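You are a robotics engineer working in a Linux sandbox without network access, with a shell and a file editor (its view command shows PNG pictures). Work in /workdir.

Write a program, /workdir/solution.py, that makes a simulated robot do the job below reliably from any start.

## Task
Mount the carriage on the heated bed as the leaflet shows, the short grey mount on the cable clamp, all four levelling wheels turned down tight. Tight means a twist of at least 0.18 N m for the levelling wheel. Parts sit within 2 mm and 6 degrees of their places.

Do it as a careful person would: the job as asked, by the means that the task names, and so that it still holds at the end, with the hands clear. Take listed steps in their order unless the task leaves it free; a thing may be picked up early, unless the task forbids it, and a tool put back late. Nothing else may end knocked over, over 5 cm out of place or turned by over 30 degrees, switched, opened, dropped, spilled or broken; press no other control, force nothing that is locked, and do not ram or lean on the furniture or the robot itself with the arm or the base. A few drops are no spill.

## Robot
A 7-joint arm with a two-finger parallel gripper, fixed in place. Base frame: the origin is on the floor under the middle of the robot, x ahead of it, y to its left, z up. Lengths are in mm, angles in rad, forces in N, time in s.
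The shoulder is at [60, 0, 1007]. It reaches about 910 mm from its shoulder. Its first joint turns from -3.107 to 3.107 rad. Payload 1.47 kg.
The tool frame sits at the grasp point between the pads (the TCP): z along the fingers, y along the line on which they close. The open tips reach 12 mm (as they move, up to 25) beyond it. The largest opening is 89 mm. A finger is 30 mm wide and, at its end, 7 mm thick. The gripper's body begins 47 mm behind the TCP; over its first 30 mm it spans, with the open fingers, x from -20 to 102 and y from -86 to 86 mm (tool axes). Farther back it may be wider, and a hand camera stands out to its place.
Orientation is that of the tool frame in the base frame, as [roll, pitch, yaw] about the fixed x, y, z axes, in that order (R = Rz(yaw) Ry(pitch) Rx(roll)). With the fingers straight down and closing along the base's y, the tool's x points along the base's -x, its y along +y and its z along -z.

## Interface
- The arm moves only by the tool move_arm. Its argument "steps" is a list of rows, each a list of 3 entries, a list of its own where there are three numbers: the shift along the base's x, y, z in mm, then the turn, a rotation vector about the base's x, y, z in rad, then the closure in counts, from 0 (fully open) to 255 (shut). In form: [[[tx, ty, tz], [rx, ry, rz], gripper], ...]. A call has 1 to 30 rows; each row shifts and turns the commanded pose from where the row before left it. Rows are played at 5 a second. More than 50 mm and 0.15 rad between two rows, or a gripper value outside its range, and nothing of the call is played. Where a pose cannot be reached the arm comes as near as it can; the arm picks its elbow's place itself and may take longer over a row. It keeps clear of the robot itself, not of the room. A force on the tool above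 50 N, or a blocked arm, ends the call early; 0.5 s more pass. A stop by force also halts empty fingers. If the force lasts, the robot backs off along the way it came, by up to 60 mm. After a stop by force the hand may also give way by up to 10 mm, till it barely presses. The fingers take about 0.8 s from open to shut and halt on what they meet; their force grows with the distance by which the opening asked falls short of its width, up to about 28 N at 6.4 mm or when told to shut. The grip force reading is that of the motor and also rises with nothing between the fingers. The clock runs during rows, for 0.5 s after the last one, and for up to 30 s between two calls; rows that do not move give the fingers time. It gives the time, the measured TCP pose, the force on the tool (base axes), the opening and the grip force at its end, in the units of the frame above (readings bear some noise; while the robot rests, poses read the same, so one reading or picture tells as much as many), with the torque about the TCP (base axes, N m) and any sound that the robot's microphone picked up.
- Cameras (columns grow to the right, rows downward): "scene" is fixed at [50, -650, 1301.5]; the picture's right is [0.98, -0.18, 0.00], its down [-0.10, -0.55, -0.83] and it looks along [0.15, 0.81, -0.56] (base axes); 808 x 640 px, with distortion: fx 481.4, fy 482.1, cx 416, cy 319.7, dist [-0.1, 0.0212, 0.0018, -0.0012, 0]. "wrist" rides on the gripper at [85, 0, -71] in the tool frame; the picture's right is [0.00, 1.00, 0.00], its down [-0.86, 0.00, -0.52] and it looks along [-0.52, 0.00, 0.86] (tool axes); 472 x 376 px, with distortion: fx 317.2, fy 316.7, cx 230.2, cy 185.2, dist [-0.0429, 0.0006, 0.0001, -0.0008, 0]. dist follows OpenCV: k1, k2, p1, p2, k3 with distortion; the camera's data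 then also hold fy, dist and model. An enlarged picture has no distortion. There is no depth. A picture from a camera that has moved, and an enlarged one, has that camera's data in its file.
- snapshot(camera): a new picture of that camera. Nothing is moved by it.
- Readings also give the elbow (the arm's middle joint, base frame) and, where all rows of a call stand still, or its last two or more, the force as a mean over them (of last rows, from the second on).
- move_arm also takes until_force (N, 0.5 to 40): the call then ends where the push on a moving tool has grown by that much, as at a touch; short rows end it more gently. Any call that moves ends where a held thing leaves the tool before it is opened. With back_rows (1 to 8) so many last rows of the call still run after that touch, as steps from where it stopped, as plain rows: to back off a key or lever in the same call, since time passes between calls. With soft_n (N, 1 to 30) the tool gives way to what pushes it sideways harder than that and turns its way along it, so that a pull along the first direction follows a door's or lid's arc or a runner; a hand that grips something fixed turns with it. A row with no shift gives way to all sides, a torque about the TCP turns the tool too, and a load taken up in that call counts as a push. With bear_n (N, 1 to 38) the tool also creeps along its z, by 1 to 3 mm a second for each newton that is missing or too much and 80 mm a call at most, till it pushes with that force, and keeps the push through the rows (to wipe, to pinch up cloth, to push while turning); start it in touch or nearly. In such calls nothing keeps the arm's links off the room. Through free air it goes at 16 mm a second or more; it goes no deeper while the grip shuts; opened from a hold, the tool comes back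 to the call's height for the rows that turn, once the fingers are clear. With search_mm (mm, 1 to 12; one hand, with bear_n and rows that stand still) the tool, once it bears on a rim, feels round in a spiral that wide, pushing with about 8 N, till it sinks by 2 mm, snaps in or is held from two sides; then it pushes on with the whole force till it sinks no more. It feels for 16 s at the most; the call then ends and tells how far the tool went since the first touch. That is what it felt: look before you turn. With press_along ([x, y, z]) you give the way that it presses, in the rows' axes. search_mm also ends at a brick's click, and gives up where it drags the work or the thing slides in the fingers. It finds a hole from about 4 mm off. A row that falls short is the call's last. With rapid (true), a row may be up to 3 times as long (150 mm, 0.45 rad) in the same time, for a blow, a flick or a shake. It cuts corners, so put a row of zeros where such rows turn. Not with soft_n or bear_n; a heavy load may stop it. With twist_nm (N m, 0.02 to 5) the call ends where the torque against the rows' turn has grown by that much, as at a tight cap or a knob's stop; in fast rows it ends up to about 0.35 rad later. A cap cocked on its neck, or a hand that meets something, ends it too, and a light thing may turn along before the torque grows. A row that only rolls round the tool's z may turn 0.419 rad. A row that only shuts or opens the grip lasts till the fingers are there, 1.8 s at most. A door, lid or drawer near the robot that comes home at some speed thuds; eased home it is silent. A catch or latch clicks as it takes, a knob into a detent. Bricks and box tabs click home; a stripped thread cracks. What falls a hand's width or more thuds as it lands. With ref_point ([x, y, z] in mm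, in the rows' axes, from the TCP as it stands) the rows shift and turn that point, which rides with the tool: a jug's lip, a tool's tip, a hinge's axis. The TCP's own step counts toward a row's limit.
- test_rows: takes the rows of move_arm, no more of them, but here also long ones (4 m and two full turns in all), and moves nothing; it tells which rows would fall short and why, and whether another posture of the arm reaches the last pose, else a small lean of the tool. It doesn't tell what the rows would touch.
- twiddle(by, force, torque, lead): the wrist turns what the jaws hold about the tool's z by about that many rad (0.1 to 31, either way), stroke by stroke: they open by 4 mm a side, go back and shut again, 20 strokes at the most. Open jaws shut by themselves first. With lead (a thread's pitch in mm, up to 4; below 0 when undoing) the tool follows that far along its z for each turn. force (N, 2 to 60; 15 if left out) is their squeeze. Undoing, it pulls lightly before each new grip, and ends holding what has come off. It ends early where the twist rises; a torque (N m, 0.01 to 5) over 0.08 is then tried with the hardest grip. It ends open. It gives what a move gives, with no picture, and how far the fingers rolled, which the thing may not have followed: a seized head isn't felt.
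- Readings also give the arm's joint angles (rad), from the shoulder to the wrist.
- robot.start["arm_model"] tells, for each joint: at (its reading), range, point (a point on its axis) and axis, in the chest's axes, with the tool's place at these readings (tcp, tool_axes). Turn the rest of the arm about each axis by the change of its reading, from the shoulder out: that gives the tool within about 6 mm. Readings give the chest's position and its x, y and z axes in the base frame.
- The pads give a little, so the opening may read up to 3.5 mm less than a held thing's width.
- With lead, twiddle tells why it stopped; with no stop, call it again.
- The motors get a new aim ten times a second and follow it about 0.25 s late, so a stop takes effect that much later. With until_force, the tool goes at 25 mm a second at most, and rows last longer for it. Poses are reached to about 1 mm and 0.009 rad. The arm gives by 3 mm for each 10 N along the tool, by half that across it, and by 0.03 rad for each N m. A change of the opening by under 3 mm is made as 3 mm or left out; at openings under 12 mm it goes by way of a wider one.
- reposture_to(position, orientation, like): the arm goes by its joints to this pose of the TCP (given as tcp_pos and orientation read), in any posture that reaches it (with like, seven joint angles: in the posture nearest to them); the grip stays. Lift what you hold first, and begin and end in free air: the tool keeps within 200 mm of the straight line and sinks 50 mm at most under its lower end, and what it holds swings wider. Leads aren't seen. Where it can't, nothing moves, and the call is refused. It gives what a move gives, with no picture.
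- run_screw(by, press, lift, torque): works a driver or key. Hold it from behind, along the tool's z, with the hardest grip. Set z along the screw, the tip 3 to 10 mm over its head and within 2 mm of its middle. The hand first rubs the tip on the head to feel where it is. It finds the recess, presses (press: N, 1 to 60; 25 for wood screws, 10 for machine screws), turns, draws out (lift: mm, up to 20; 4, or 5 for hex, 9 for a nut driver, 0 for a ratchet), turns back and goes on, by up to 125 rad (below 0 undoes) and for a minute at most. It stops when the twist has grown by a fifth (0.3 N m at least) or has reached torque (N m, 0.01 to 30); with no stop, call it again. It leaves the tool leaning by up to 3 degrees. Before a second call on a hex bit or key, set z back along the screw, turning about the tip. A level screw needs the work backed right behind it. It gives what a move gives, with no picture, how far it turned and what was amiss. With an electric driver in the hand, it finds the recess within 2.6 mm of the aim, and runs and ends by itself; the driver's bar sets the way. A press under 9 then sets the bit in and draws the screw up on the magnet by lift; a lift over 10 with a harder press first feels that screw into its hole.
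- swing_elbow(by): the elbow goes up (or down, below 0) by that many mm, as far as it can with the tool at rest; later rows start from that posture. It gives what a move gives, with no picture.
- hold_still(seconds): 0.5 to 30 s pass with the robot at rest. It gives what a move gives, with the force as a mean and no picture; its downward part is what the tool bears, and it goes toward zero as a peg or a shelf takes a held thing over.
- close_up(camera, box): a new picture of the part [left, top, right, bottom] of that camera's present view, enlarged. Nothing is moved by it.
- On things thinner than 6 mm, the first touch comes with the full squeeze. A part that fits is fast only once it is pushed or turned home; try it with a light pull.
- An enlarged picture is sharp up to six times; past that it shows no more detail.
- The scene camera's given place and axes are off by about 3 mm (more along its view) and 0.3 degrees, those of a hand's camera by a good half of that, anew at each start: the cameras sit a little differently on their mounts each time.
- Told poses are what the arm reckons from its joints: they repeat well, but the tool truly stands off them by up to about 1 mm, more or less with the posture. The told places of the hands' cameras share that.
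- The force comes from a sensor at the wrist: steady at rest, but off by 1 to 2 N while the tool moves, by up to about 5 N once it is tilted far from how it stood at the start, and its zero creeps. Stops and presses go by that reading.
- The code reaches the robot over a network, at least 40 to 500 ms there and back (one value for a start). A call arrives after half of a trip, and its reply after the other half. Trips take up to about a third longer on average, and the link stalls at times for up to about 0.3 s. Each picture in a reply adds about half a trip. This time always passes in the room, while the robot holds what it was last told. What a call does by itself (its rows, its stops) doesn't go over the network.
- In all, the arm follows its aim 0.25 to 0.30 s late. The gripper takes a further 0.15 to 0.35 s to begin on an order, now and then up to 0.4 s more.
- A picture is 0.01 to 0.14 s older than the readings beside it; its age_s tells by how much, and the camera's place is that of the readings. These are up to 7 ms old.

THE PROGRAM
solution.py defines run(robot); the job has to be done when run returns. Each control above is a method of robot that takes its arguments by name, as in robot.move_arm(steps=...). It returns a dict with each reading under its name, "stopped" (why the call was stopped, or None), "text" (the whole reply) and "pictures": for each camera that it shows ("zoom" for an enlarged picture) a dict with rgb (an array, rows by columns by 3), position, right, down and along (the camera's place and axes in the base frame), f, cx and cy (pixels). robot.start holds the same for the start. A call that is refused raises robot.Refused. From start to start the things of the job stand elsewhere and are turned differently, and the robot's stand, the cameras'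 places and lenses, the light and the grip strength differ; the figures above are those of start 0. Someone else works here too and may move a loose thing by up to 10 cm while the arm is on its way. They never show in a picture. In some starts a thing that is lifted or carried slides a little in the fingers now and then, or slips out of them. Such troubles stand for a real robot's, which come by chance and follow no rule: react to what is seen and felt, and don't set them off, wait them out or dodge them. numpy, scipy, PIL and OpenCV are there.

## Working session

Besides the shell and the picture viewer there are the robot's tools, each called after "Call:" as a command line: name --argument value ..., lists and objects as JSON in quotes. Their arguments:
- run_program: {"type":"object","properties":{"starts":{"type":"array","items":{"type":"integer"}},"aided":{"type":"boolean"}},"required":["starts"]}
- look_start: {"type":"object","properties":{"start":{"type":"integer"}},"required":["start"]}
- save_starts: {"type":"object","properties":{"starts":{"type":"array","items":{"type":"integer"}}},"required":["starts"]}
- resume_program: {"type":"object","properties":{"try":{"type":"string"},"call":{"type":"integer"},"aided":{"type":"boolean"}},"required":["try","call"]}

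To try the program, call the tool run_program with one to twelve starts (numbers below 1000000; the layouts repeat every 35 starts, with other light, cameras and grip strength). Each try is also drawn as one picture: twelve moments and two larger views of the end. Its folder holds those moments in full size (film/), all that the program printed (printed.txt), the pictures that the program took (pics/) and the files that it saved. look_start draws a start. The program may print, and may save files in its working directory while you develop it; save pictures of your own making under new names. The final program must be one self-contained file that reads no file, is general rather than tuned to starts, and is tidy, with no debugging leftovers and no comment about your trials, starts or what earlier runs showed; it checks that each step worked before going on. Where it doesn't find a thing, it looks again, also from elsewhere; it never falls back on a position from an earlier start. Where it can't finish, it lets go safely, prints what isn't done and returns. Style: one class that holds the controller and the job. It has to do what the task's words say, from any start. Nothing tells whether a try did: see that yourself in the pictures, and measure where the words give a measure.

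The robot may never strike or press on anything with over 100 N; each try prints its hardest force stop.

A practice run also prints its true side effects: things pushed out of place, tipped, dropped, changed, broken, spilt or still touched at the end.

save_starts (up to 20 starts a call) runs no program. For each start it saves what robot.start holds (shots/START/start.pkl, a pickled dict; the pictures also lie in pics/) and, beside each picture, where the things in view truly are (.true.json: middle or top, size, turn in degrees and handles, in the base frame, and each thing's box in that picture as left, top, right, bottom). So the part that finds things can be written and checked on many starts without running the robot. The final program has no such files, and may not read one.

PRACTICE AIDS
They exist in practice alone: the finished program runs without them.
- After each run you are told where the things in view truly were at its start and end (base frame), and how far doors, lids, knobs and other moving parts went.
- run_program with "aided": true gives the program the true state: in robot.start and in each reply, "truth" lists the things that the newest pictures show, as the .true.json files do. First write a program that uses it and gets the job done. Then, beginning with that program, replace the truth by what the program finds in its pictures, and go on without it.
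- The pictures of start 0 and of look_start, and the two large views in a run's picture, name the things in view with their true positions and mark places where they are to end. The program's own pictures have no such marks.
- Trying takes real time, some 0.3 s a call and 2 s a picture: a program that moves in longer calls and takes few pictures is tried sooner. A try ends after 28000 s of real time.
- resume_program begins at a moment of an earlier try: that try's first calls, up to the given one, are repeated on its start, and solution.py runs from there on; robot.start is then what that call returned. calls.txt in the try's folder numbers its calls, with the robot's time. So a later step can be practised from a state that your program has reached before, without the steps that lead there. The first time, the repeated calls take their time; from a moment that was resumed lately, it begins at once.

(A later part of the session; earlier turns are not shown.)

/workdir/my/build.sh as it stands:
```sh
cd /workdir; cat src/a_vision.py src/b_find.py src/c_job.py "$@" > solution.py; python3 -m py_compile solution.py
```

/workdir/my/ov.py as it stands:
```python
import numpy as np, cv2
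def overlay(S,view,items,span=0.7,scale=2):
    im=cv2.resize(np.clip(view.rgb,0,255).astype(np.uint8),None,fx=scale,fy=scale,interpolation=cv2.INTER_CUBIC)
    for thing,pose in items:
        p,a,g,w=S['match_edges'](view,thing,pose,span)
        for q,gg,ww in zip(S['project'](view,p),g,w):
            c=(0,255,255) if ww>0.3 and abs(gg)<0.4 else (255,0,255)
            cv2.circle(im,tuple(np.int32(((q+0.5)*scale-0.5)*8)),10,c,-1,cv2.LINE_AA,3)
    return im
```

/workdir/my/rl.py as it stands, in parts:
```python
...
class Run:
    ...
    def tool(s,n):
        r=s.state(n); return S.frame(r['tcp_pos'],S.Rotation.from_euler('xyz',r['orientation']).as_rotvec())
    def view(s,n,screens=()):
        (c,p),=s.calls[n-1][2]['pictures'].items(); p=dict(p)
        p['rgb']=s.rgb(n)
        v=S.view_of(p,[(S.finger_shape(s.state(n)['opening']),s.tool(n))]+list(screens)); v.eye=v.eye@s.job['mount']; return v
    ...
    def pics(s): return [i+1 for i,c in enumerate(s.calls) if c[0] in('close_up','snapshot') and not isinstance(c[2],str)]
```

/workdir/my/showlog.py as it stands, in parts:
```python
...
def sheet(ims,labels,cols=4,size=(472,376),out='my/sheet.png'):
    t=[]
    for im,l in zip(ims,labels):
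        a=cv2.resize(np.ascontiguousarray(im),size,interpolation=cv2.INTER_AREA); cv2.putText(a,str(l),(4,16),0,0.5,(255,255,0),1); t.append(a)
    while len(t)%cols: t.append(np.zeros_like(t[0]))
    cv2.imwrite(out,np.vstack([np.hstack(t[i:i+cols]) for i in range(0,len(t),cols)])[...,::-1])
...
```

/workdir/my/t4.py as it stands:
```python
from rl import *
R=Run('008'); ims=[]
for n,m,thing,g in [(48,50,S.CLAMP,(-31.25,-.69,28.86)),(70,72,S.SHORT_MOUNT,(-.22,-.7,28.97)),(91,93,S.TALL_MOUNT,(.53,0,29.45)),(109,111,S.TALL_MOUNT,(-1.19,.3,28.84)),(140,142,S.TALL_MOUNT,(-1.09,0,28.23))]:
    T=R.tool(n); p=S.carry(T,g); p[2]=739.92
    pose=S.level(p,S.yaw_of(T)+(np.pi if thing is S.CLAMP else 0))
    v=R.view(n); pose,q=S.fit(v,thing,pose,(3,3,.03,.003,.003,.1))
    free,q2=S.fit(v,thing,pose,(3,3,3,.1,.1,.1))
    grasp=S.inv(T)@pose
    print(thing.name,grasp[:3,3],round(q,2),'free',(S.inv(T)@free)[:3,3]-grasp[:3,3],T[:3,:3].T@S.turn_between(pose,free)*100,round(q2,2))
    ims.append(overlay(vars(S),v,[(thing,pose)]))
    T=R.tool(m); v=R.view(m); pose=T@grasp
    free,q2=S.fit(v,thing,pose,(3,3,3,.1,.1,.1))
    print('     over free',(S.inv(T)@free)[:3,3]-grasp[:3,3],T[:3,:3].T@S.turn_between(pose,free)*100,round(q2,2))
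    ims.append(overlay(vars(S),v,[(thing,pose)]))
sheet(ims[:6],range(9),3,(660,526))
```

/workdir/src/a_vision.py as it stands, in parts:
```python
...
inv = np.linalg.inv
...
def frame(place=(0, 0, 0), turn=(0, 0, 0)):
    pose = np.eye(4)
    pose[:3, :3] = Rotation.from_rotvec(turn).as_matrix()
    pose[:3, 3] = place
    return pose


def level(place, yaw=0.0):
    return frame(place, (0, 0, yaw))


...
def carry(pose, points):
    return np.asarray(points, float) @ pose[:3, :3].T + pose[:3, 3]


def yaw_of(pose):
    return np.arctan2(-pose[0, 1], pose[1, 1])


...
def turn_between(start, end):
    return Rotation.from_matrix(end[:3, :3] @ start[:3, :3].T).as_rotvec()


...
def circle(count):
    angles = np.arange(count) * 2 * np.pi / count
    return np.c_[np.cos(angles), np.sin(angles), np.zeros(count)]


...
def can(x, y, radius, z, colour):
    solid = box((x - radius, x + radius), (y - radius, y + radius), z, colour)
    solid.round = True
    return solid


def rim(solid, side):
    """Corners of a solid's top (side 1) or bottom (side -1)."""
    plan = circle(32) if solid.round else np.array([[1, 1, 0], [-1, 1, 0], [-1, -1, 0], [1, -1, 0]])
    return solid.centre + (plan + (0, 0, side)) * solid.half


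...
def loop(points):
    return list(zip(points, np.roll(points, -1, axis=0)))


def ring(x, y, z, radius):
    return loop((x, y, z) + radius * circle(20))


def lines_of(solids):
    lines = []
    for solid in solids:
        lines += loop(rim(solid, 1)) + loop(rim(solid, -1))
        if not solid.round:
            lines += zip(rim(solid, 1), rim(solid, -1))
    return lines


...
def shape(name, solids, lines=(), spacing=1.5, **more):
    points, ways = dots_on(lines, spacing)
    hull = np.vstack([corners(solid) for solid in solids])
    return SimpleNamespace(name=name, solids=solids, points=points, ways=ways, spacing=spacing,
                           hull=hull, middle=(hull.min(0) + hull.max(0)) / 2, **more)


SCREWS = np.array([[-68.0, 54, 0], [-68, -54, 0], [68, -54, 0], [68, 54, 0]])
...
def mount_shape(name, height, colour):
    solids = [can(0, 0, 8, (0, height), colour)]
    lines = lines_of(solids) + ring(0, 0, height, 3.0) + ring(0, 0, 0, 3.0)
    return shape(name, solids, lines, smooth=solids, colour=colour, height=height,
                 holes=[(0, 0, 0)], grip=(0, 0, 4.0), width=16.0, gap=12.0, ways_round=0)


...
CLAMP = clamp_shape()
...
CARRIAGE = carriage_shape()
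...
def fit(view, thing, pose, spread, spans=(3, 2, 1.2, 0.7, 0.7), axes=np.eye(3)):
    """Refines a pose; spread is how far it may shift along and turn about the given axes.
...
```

View /workdir/my/sheet.png

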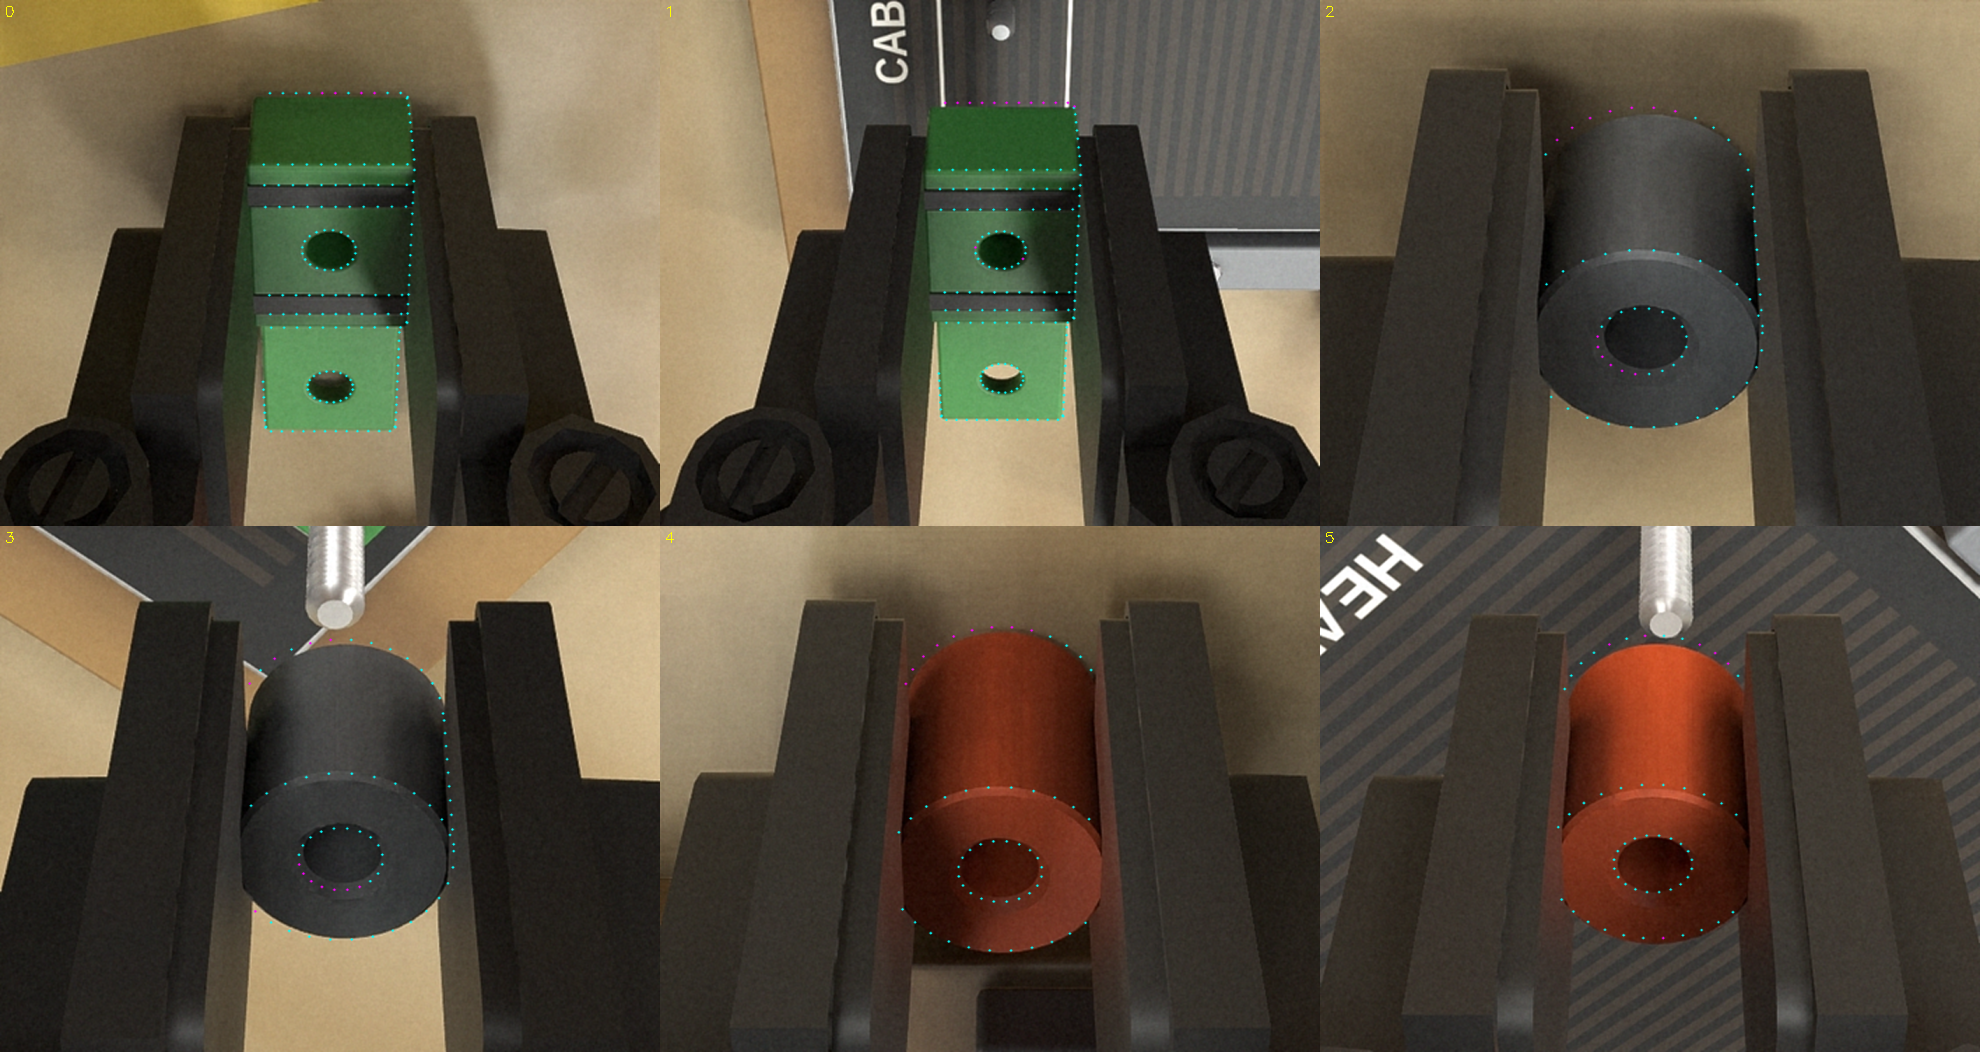

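```bash
cd /workdir && python3 - <<'E'
s=open('src/a_vision.py').read()
s=s.replace('''def rim(solid, side):
    """Corners of a solid's top (side 1) or bottom (side -1)."""
    plan = circle(32) if solid.round else np.array([[1, 1, 0], [-1, 1, 0], [-1, -1, 0], [1, -1, 0]])
    return solid.centre + (plan + (0, 0, side)) * solid.half
''','''def rim(solid, side, inset=0.0):
    """Corners of a solid's top (side 1) or bottom (side -1)."""
    plan = circle(32) if solid.round else np.array([[1, 1, 0], [-1, 1, 0], [-1, -1, 0], [1, -1, 0]])
    return solid.centre + (plan + (0, 0, side)) * (solid.half - inset)
''')
s=s.replace('''def lines_of(solids):
    lines = []
    for solid in solids:
        lines += loop(rim(solid, 1)) + loop(rim(solid, -1))
''','''def lines_of(solids, bevel=0.5):
    """The edges of solids; a bevelled rim has two."""
    lines = []
    for solid in solids:
        for side in (-1, 1):
            lines += loop(rim(solid, side, (bevel, bevel, 0))) + loop(rim(solid, side, (0, 0, bevel)))
''')
s=s.replace('ring(0, 0, height, 3.0) + ring(0, 0, 0, 3.0)','ring(0, 0, height, 3.5) + ring(0, 0, 0, 3.5)')
open('src/a_vision.py','w').write(s)
E
sh my/build.sh && cp solution.py my/sol.py; python3 my/t4.py
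cat > my/t5.py <<'E'
from rl import *
R=Run('008'); ims=[]
so=[S.can(0,0,2.5,(18,28),'grey')]
SC=S.shape('screw',so,S.ring(0,0,29,1.5)+S.loop(S.rim(so[0],1)),0.6,smooth=so)
for m,k in [(72,0),(93,1),(111,2),(124,2),(142,3),(148,3),(186,0)]:
    v=R.view(m+1,[(S.BED,R.job['bed'])][:0]); bed,q=S.fit(v,S.BED,R.job['bed'],(1,1,.05,1e-4,1e-4,.01),(2,1.2,.7))
    p0=bed@S.frame(S.SCREWS[k]); v=R.view(m)
    p,q2=S.fit(v,SC,p0,(1.5,1.5,.05,1e-4,1e-4,1e-4),(1.5,1,.6,.4))
    T=R.tool(m)
    print(m,k,round(q,2),S.yaw_of(bed),'direct-bed in tool axes',T[:3,:3].T@(p-p0)[:3,3],round(q2,2))
    ims.append(overlay(vars(S),v,[(SC,p)],0.4,4)[:600,600:1350])
sheet(ims,range(9),4,(472,376))
E
python3 my/t5.py
```

```text
cable clamp [-31.74  -0.67  29.14] 0.82 free [-0.27 -0.02  0.21] [ 0.16 -0.19  0.07] 0.82
     over free [-0.31 -0.08  0.08] [ 0.29 -0.22  0.17] 0.84
short mount [-1.41 -0.42 29.78] 0.81 free [ 0.4   0.24 -0.46] [-1.42 -0.07 -0.  ] 0.82
     over free [ 0.33  0.29 -0.24] [-2.82 -0.21 -0.01] 0.86
tall mount [-0.7   0.28 30.28] 0.86 free [ 0.85  0.19 -0.98] [-1.35 -0.27  0.01] 0.9
     over free [ 0.41  0.39 -0.93] [-1.33  0.01  0.  ] 0.83
tall mount [-1.72 -0.13 29.69] 0.85 free [ 0.91  0.44 -0.97] [-2.31  0.04  0.01] 0.91
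     over free [ 1.14  0.95 -0.7 ] [-2.36 -0.27  0.02] 0.85
tall mount [-1.51 -0.01 29.09] 0.89 free [ 0.51 -0.01 -0.51] [ 0.24  0.01 -0.  ] 0.93
     over free [ 0.33  0.87 -0.35] [-0.68  0.13  0.  ] 0.82
72 0 0.98 -0.7869623966230416 direct-bed in tool axes [-0.12 -0.06 -0.  ] 0.94
93 1 0.99 -0.7941872999014551 direct-bed in tool axes [-0.58  0.68 -0.  ] 0.91
111 2 0.99 -0.7900978352233469 direct-bed in tool axes [-0.1   0.05  0.  ] 0.91
124 2 0.99 -0.7900049321769689 direct-bed in tool axes [ 0.01  0.05 -0.  ] 0.91
142 3 0.99 -0.7903917379905155 direct-bed in tool axes [0.03 0.09 0.  ] 0.89
148 3 0.99 -0.7904119564755517 direct-bed in tool axes [-0.04  0.06 -0.  ] 0.93
186 0 0.82 -0.7910429245939451 direct-bed in tool axes [-0.72  0.33  0.  ] 0.69
```

View /workdir/my/sheet.png

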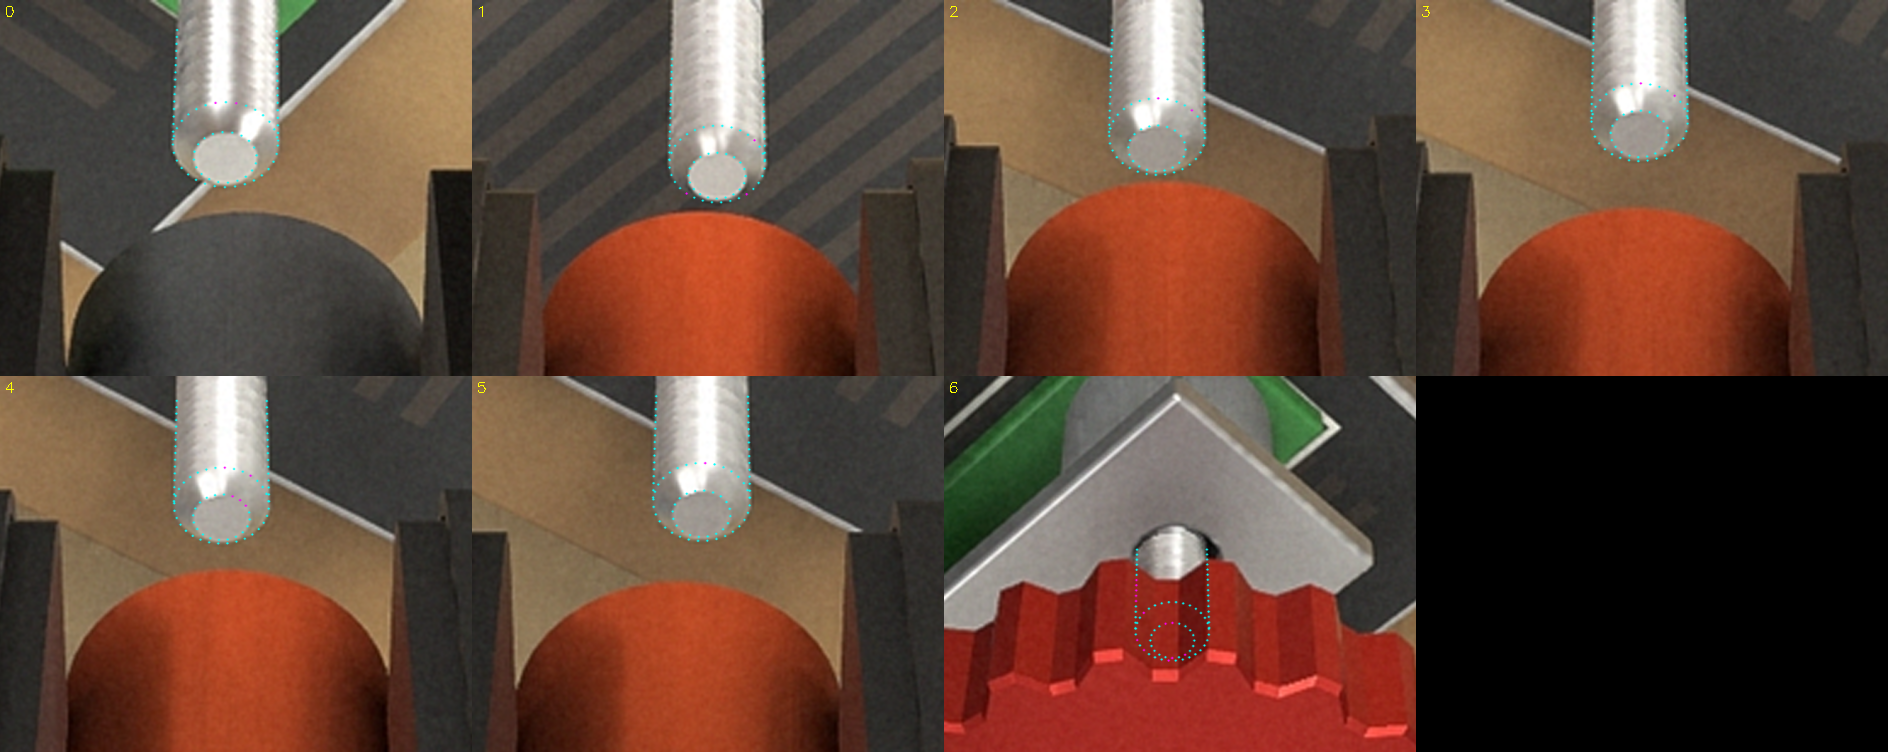

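```bash
cd /workdir && cat > my/t6.py <<'E'
from rl import *
R=Run('008'); C=None
for n,(name,kw,r) in enumerate(R.calls,1):
    if name in('close_up','snapshot'): continue
    T=R.tool(n)
    if C is None or name!='move_arm': C=T.copy(); continue
    P=C.copy()
    for s,t,g in kw['steps']:
        p=C[:3,3]+s; C=S.frame(turn=t)@C; C[:3,3]=p
    if r['stopped']: C[2,3]=T[2,3]
    if 100<n<172: print(n,len(kw['steps']),'cmd',(C-P)[:3,3],S.turn_between(P,C)*100,'err',(T-C)[:3,3],S.turn_between(C,T)*100,'tilt',T[:2,2]*100,bool(r['stopped']))
E
python3 my/t6.py
```

```text
103 3 cmd [0. 0. 0.] [0. 0. 0.] err [ 0.51  0.84 -0.39] [ 0.87 -0.55 -0.3 ] tilt [0.5  0.07] False
104 4 cmd [ 16.64   5.45 -41.51] [-0.06  0.5  -6.36] err [ 0.37  1.09 -0.48] [ 0.53  0.05 -0.55] tilt [-0.66 -0.29] False
106 1 cmd [  0.2   -0.17 -13.98] [ 0.29 -0.65  0.24] err [-0.13  0.96 -0.4 ] [ 0.83 -0.61 -0.78] tilt [0.66 0.29] False
107 5 cmd [  0.     0.   -21.08] [0. 0. 0.] err [ 0.77  0.56 -0.63] [ 0.83 -0.61 -0.78] tilt [0.66 0.29] False
108 3 cmd [0. 0. 0.] [0. 0. 0.] err [ 0.57  0.56 -0.73] [ 0.83 -0.61 -0.78] tilt [0.66 0.29] False
110 12 cmd [ 216.36 -131.66   56.65] [  0.    -0.01 -46.79] err [ 0.6   1.02 -0.67] [ 0.5  -0.81 -0.81] tilt [ 0.62 -0.01] False
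113 1 cmd [  1.62  -0.76 -11.  ] [0.01 0.02 0.01] err [-0.01  0.58  0.02] [ 0.49 -0.83 -1.03] tilt [ 0.62 -0.01] False
114 2 cmd [ 0.43  0.31 -0.49] [0. 0. 0.] err [-0.24  1.37 -0.79] [ 0.49 -0.83 -0.83] tilt [ 0.62 -0.01] False
115 2 cmd [ 0.29 -0.46  0.42] [0. 0. 0.] err [-0.13  0.43 -1.01] [ 0.49 -0.83 -0.83] tilt [ 0.62 -0.01] False
116 2 cmd [0.01 0.52 0.28] [0. 0. 0.] err [ 0.66  0.81 -0.3 ] [ 0.49 -0.83 -0.83] tilt [ 0.62 -0.01] False
117 2 cmd [-0.55 -0.11 -0.42] [0. 0. 0.] err [-0.09  1.33 -1.08] [ 0.49 -0.83 -0.83] tilt [ 0.62 -0.01] False
118 2 cmd [ 0.36 -0.39  0.42] [0. 0. 0.] err [ 0.35  0.42 -0.3 ] [ 0.49 -0.83 -0.83] tilt [ 0.62 -0.01] False
119 2 cmd [-0.2   0.52 -0.42] [0. 0. 0.] err [ 0.05  1.4  -0.98] [ 0.49 -0.83 -0.83] tilt [ 0.62 -0.01] False
120 2 cmd [ 0.15 -0.53  0.35] [0. 0. 0.] err [ 0.41  0.23 -0.34] [ 0.49 -0.83 -0.83] tilt [ 0.62 -0.01] False
121 2 cmd [-0.2   0.66 -0.35] [0. 0. 0.] err [0.01 1.07 0.01] [ 0.49 -0.83 -0.83] tilt [ 0.62 -0.01] False
122 18 cmd [ 0.    0.   -5.89] [0. 0. 0.] err [0.01 0.97 0.  ] [ 0.49 -0.83 -0.83] tilt [ 0.62 -0.01] True
123 3 cmd [ 0.32 -0.46 16.4 ] [0.01 0.02 0.01] err [0.29 0.83 0.8 ] [ 0.48 -0.84 -0.84] tilt [ 0.62 -0.01] False
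126 1 cmd [ -0.07   0.08 -11.76] [0.04 0.17 0.01] err [0.16 0.75 0.55] [ 0.44 -1.01 -1.06] tilt [ 0.62 -0.01] False
127 18 cmd [  0.     0.   -31.55] [0. 0. 0.] err [0.06 0.75 0.  ] [ 0.44 -1.01 -0.86] tilt [ 0.62 -0.01] True
128 3 cmd [0. 0. 0.] [0. 0. 0.] err [0.06 0.75 0.  ] [ 0.44 -1.01 -0.86] tilt [ 0.62 -0.01] False
129 3 cmd [ 0.  0. 35.] [0. 0. 0.] err [-0.34  0.85  0.2 ] [ 0.44 -1.01 -0.86] tilt [ 0.62 -0.01] False
131 12 cmd [-306.76  169.1    28.41] [-0.22  0.6  72.43] err [-0.49  1.16  0.19] [ 0.54  0.09 -0.47] tilt [-0.56 -0.45] False
134 3 cmd [0. 0. 0.] [0. 0. 0.] err [-0.19  1.06  0.19] [ 0.54  0.09 -0.67] tilt [-0.56 -0.45] False
135 4 cmd [ 15.97   8.83 -41.6 ] [ 0.44 -0.57 -5.56] err [0.04 1.13 0.19] [ 0.62  0.31 -1.01] tilt [-0.25  0.07] False
137 1 cmd [ -0.33  -0.05 -14.08] [-0.07 -0.25  0.34] err [0.07 0.98 0.68] [ 0.49 -0.29 -0.35] tilt [ 0.6  -0.13] False
138 5 cmd [  0.     0.   -21.48] [0. 0. 0.] err [-0.33  1.08 -0.34] [ 0.49 -0.29 -0.55] tilt [ 0.6  -0.13] False
139 3 cmd [0. 0. 0.] [0. 0. 0.] err [-0.33  1.18 -0.24] [ 0.49 -0.29 -0.55] tilt [ 0.6  -0.13] False
141 15 cmd [ 366.57 -101.15   56.64] [  0.01  -0.02 -62.98] err [0.1  0.43 0.42] [ 0.92 -0.66 -0.69] tilt [0.57 0.24] False
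144 1 cmd [  0.97  -0.81 -11.59] [-0.66  0.43  0.12] err [0.43 1.14 0.01] [ 0.73 -0.7  -0.81] tilt [ 0.17 -0.61] False
145 2 cmd [-0.24 -0.46  0.29] [0. 0. 0.] err [ 0.37  0.69 -0.08] [ 0.66 -0.58 -0.81] tilt [ 0.05 -0.69] False
146 18 cmd [ 0.    0.   -4.28] [0. 0. 0.] err [0.27 1.29 0.  ] [ 0.66 -0.58 -0.81] tilt [ 0.05 -0.69] True
147 3 cmd [ 0.07 -0.41 15.41] [ 0.26 -0.09  0.13] err [ 1.    0.8  -0.31] [ 0.39 -0.49 -0.94] tilt [ 0.05 -0.69] False
150 1 cmd [ -0.59   0.59 -10.66] [0.3  0.13 0.13] err [ 0.49  1.21 -0.64] [ 0.58 -0.73 -1.07] tilt [ 0.16 -0.2 ] False
151 2 cmd [ 0.31 -0.33  0.23] [0. 0. 0.] err [ 0.48  1.44 -0.58] [ 0.58 -0.73 -1.07] tilt [ 0.16 -0.2 ] False
152 18 cmd [  0.     0.   -34.46] [0. 0. 0.] err [0.28 1.64 1.88] [ 0.58 -0.73 -1.07] tilt [ 0.16 -0.2 ] False
153 3 cmd [0. 0. 0.] [0. 0. 0.] err [ 0.68  1.44 -0.22] [ 0.58 -0.73 -1.07] tilt [ 0.16 -0.2 ] False
154 3 cmd [ 0.  0. 35.] [0. 0. 0.] err [0.78 0.94 0.28] [ 0.58 -0.73 -1.07] tilt [ 0.16 -0.2 ] False
156 7 cmd [   1.15 -114.34   84.39] [  0.22   0.13 -24.16] err [ 0.34  0.88 -0.31] [ 0.07 -0.46 -0.71] tilt [-0.38 -0.32] False
159 3 cmd [0. 0. 0.] [0. 0. 0.] err [ 0.34  1.08 -0.41] [ 0.07 -0.46 -0.71] tilt [-0.38 -0.32] False
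160 16 cmd [ 45.75 -21.09 -63.74] [  -0.16   -0.57 -194.14] err [ 0.99  1.37 -0.46] [-0.45 -0.44 -0.77] tilt [0.54 0.  ] False
162 2 cmd [ -0.62  -0.32 -49.36] [-0.    0.54 -0.15] err [ 1.11  1.09 -0.6 ] [-0.7  -0.4  -0.62] tilt [-0.04 -0.25] False
163 6 cmd [  0.     0.   -25.86] [0. 0. 0.] err [ 1.31  0.69 -0.54] [-0.84 -0.25 -0.62] tilt [-0.19 -0.39] False
164 3 cmd [0. 0. 0.] [0. 0. 0.] err [ 1.21  0.99 -0.44] [-0.71 -0.4  -0.82] tilt [-0.04 -0.25] False
166 10 cmd [-133.72  146.92   58.24] [-0.06 -0.19  5.17] err [ 0.94  1.17 -0.68] [-0.54 -0.16 -0.89] tilt [-0.11 -0.17] False
169 1 cmd [  0.72  -0.   -10.72] [-0.34 -0.21  0.08] err [ 1.32  1.07 -0.76] [-0.2   0.05 -0.96] tilt [-0.11 -0.17] False
170 2 cmd [-0.23  0.02  0.06] [0. 0. 0.] err [ 1.35  1.15 -0.82] [-0.2   0.05 -0.96] tilt [-0.11 -0.17] False
171 9 cmd [  0.     0.   -16.42] [0. 0. 0.] err [1.25 1.15 0.3 ] [-0.36  0.04 -0.96] tilt [-0.1  -0.32] False
```

```bash
cd /workdir && cat > my/t7.py <<'E'
from rl import *
R=Run('008')
print(R.calls[141][2].keys())
for n in R.pics()[20:]:
    (c,p),=R.calls[n-1][2]['pictures'].items()
    eye=np.eye(4); eye[:3,:3]=np.c_[p['right'],p['down'],p['along']]; eye[:3,3]=p['position']
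    print(n,(S.inv(R.tool(n))@eye)[:3,3],p.get('age_s'),end=' | ')
    if n%3==0: print()
E
python3 my/t7.py
```

```text
dict_keys(['stopped', 'text', '3.45 times; it has an f, cx and cy of its own', 'pictures'])
33 [ 84.82  -0.63 -70.24] 0.085 | 
34 [ 84.82  -0.63 -70.24] 0.108 | 40 [ 84.64  -0.09 -70.53] 0.083 | 41 [ 84.71  -0.31 -70.63] 0.102 | 44 [ 85.23  -0.46 -70.68] 0.093 | 48 [ 84.76  -0.86 -70.67] 0.103 | 
50 [ 84.78  -0.7  -70.62] 0.092 | 51 [ 84.92  -0.7  -70.62] 0.108 | 
58 [ 85.28  -0.25 -70.47] 0.078 | 60 [ 84.8   -0.37 -70.5 ] 0.109 | 
61 [ 84.89  -0.41 -70.4 ] 0.085 | 64 [ 84.34  -0.31 -70.57] 0.09 | 70 [ 84.4   -0.24 -70.53] 0.084 | 72 [ 84.49  -0.49 -70.55] 0.078 | 
73 [ 84.49  -0.49 -70.55] 0.104 | 78 [ 84.49  -0.6  -70.43] 0.11 | 
80 [ 84.66  -0.44 -70.87] 0.09 | 81 [ 84.56  -0.54 -70.87] 0.083 | 
85 [ 85.06   0.62 -70.67] 0.106 | 91 [ 84.99   0.47 -70.47] 0.107 | 93 [ 84.55   0.48 -70.73] 0.082 | 
94 [ 84.55   0.48 -70.73] 0.091 | 99 [ 84.21   0.45 -70.55] 0.096 | 
101 [ 84.21   0.2  -70.62] 0.107 | 102 [ 84.11   0.17 -70.62] 0.099 | 
105 [ 84.47   0.18 -70.81] 0.098 | 
109 [ 84.13   0.23 -70.69] 0.081 | 111 [ 84.63   0.7  -70.61] 0.109 | 
112 [ 84.63   0.7  -70.61] 0.078 | 124 [ 84.7    0.58 -70.41] 0.099 | 125 [ 84.7    0.58 -70.41] 0.092 | 130 [ 84.7    0.58 -70.81] 0.087 | 132 [ 84.53   0.36 -70.61] 0.095 | 
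133 [ 84.4    0.18 -70.61] 0.104 | 136 [ 84.72   0.08 -70.43] 0.099 | 140 [ 84.74  -0.04 -70.52] 0.082 | 142 [ 84.81   0.63 -70.72] 0.108 | 143 [ 84.81   0.63 -70.72] 0.101 | 148 [ 84.86   0.56 -70.48] 0.083 | 149 [ 84.86   0.56 -70.48] 0.089 | 155 [ 84.65   0.45 -70.77] 0.095 | 157 [ 84.84   0.4  -70.53] 0.096 | 158 [ 84.8    0.54 -70.53] 0.095 | 161 [ 85.88   0.25 -70.46] 0.109 | 165 [ 85.54   0.15 -70.67] 0.094 | 
167 [ 85.63  -0.16 -70.47] 0.082 | 168 [ 85.63  -0.16 -70.47] 0.101 | 
174 [ 85.63   0.06 -70.57] 0.08 | 
176 [ 84.82   0.54 -70.43] 0.081 | 177 [ 84.77   0.46 -70.43] 0.077 | 
180 [ 84.98   0.78 -70.5 ] 0.103 | 
184 [ 84.89   0.84 -70.57] 0.078 | 186 [ 84.66   0.42 -70.67] 0.11 | 
187 [ 84.56   0.32 -70.77] 0.109 | 
```

```bash
cd /workdir && cat > my/t7.py <<'E'
from rl import *
R=Run('008')
for n in R.pics()[20::4]:
    (c,p),=R.calls[n-1][2]['pictures'].items()
    eye=np.eye(4); eye[:3,:3]=np.c_[p['right'],p['down'],p['along']]; eye[:3,3]=p['position']
    print(n,S.turn_between(R.job['camera'],S.inv(R.tool(n))@eye)*1000,p['cx'],p['cy'],p['f'])
E
python3 my/t7.py
```

```text
33 [-1.96  0.71 -0.38] -577.5 203.7 1790.6
44 [-2.34  0.1   0.41] 239.2 122.8 918.5
58 [-3.61 -0.56  0.55] 244.5 125.9 854.6
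70 [-0.89  1.05 -0.78] 238.5 -60.1 1285.4
80 [-2.21  1.78 -1.  ] 230.2 185.2 317.2
93 [-0.53  0.06 -0.56] 243.4 -30.8 1104.4
102 [-0.4   0.75 -0.66] 234.1 192.2 1891.1
112 [0.19 0.46 0.2 ] 233.7 219.1 763.6
132 [0.13 0.15 1.02] 230.2 185.2 317.2
142 [-0.35 -0.14 -0.12] 243.3 -47.8 1093.0
155 [-0.25  0.17 -0.31] 232.1 121.8 1463.6
165 [-1.51 -2.25 -1.59] 236.6 179.3 313.4
176 [-0.05 -1.56  0.02] 230.2 185.2 317.2
186 [ 0.31 -0.57 -0.07] 240.3 18.2 846.3
```

```bash
cd /workdir && cat > my/t8.py <<'E'
from rl import *
R=Run('008')
for fixed in (0,1):
  print('fixed',fixed)
  def V(n):
    v=R.view(n)
    if fixed: v.eye=R.tool(n)@R.job['camera']@R.job['mount']
    return v
  for n,ms,thing,g in [(48,[50],S.CLAMP,(-31.25,-.69,28.86)),(70,[72],S.SHORT_MOUNT,(-.22,-.7,28.97)),(91,[93],S.TALL_MOUNT,(.53,0,29.45)),(109,[111,124],S.TALL_MOUNT,(-1.19,.3,28.84)),(140,[142,148],S.TALL_MOUNT,(-1.09,0,28.23)),(165,[167],S.CARRIAGE,(0,0,21.6)),(184,[186],S.WHEEL,(0,0,28))]:
    T=R.tool(n); p=S.carry(T,g); p[2]=739.92
    yaws=[S.yaw_of(T)+{S.CLAMP.name:np.pi,S.CARRIAGE.name:np.pi/2}.get(thing.name,0)+d for d in ((0,.08,.16,.24) if thing is S.WHEEL else (0,))]
    v=V(n); pose,q=max((S.fit(v,thing,S.level(p,y),(3,3,.03,.003,.003,.1)) for y in yaws),key=lambda f:f[1])
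    free,q2=S.fit(v,thing,pose,(3,3,3,.1,.1,.1))
    grasp=S.inv(T)@pose
    print(thing.name,grasp[:3,3],round(q,2),'free',(S.inv(T)@free)[:3,3]-grasp[:3,3],T[:3,:3].T@S.turn_between(pose,free)*100,round(q2,2))
    for m in ms:
        T=R.tool(m); v=V(m); pose=T@grasp
        c,q=S.fit(v,thing,pose,(3,3,.03,.003,.003,.1))
        free,q2=S.fit(v,thing,pose,(3,3,3,.1,.1,.1))
        print('     over',(S.inv(T)@c)[:3,3]-grasp[:3,3],' free',(S.inv(T)@free)[:3,3]-grasp[:3,3],T[:3,:3].T@S.turn_between(pose,free)*100,round(q2,2))
E
python3 my/t8.py
```

```text
fixed 0
cable clamp [-31.74  -0.67  29.14] 0.82 free [-0.27 -0.02  0.21] [ 0.16 -0.19  0.07] 0.82
     over [-0.17 -0.06 -0.01]  free [-0.31 -0.08  0.08] [ 0.29 -0.22  0.17] 0.84
short mount [-1.41 -0.42 29.78] 0.81 free [ 0.4   0.24 -0.46] [-1.42 -0.07 -0.  ] 0.82
     over [0.18 0.03 0.  ]  free [ 0.33  0.29 -0.24] [-2.82 -0.21 -0.01] 0.86
tall mount [-0.7   0.28 30.28] 0.86 free [ 0.85  0.19 -0.98] [-1.35 -0.27  0.01] 0.9
     over [-0.45  0.2   0.  ]  free [ 0.41  0.39 -0.93] [-1.33  0.01  0.  ] 0.83
tall mount [-1.72 -0.13 29.69] 0.85 free [ 0.91  0.44 -0.97] [-2.31  0.04  0.01] 0.91
     over [ 0.52  0.6  -0.  ]  free [ 1.14  0.95 -0.7 ] [-2.36 -0.27  0.02] 0.85
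     over [ 0.81  0.51 -0.  ]  free [ 1.31  0.67 -0.6 ] [-1.23 -0.33  0.01] 0.87
tall mount [-1.51 -0.01 29.09] 0.89 free [ 0.51 -0.01 -0.51] [ 0.24  0.01 -0.  ] 0.93
     over [-0.03  0.76  0.  ]  free [ 0.33  0.87 -0.35] [-0.68  0.13  0.  ] 0.82
     over [ 0.2   0.56 -0.  ]  free [ 0.49  0.59 -0.3 ] [-0.02  0.06  0.  ] 0.86
carriage [ 0.62  0.38 20.88] 0.68 free [-0.44 -0.16  0.63] [ 0.35 -0.47  0.26] 0.69
     over [ 0.36 -0.47  0.  ]  free [-0.3  -0.61  0.78] [ 0.56 -0.34  0.57] 0.69
levelling wheel [-1.51  0.42 28.88] 0.86 free [ 0.77  0.15 -0.8 ] [-0.86  0.54 -0.62] 0.89
     over [-0.4  -0.28 -0.  ]  free [ 0.09 -0.1  -0.6 ] [-1.18 -1.26 -0.69] 0.87
fixed 1
cable clamp [-32.01   0.2   29.14] 0.83 free [-0.23 -0.    0.18] [ 0.28 -0.2  -0.05] 0.83
     over [-0.06 -0.01 -0.  ]  free [-0.22 -0.03  0.12] [ 0.52 -0.13  0.04] 0.85
short mount [-1.44  0.25 29.78] 0.79 free [ 0.45  0.31 -0.56] [-2.13 -0.25 -0.  ] 0.81
     over [-0.03  0.15 -0.  ]  free [ 0.18  0.53 -0.31] [-3.76 -0.39 -0.01] 0.84
tall mount [-1.    0.35 30.28] 0.88 free [ 0.81  0.2  -0.92] [-1.32 -0.16  0.01] 0.91
     over [ 0.01  0.04 -0.  ]  free [ 0.71  0.17 -0.76] [-0.91 -0.01  0.  ] 0.86
tall mount [-1.29  0.17 29.69] 0.87 free [ 0.78  0.37 -0.84] [-2.09 -0.04  0.01] 0.89
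     over [ 0.01  0.1  -0.  ]  free [ 0.67  0.41 -0.77] [-1.97 -0.35  0.01] 0.88
     over [ 0.03  0.16 -0.  ]  free [ 0.72  0.35 -0.8 ] [-1.26 -0.33  0.01] 0.87
tall mount [-1.61  0.48 29.09] 0.9 free [ 0.38  0.07 -0.39] [-0.41  0.06 -0.  ] 0.91
     over [-0.    0.02 -0.  ]  free [ 0.28  0.06 -0.28] [-0.2   0.04  0.  ] 0.88
     over [ 0.01  0.01 -0.  ]  free [ 0.31 -0.   -0.3 ] [ 0.21  0.1  -0.  ] 0.87
carriage [ 0.01  0.48 20.89] 0.68 free [-0.64 -0.19  0.98] [ 0.62 -0.41  0.18] 0.68
     over [ 0.12 -0.02  0.  ]  free [-0.62 -0.21  0.93] [ 0.69 -0.34  0.31] 0.69
levelling wheel [-1.83  0.26 28.88] 0.87 free [ 0.73  0.17 -0.75] [-1.04  0.66 -0.5 ] 0.91
     over [ 0.    0.01 -0.  ]  free [ 0.33  0.19 -0.4 ] [-1.29 -1.16 -0.52] 0.87
```

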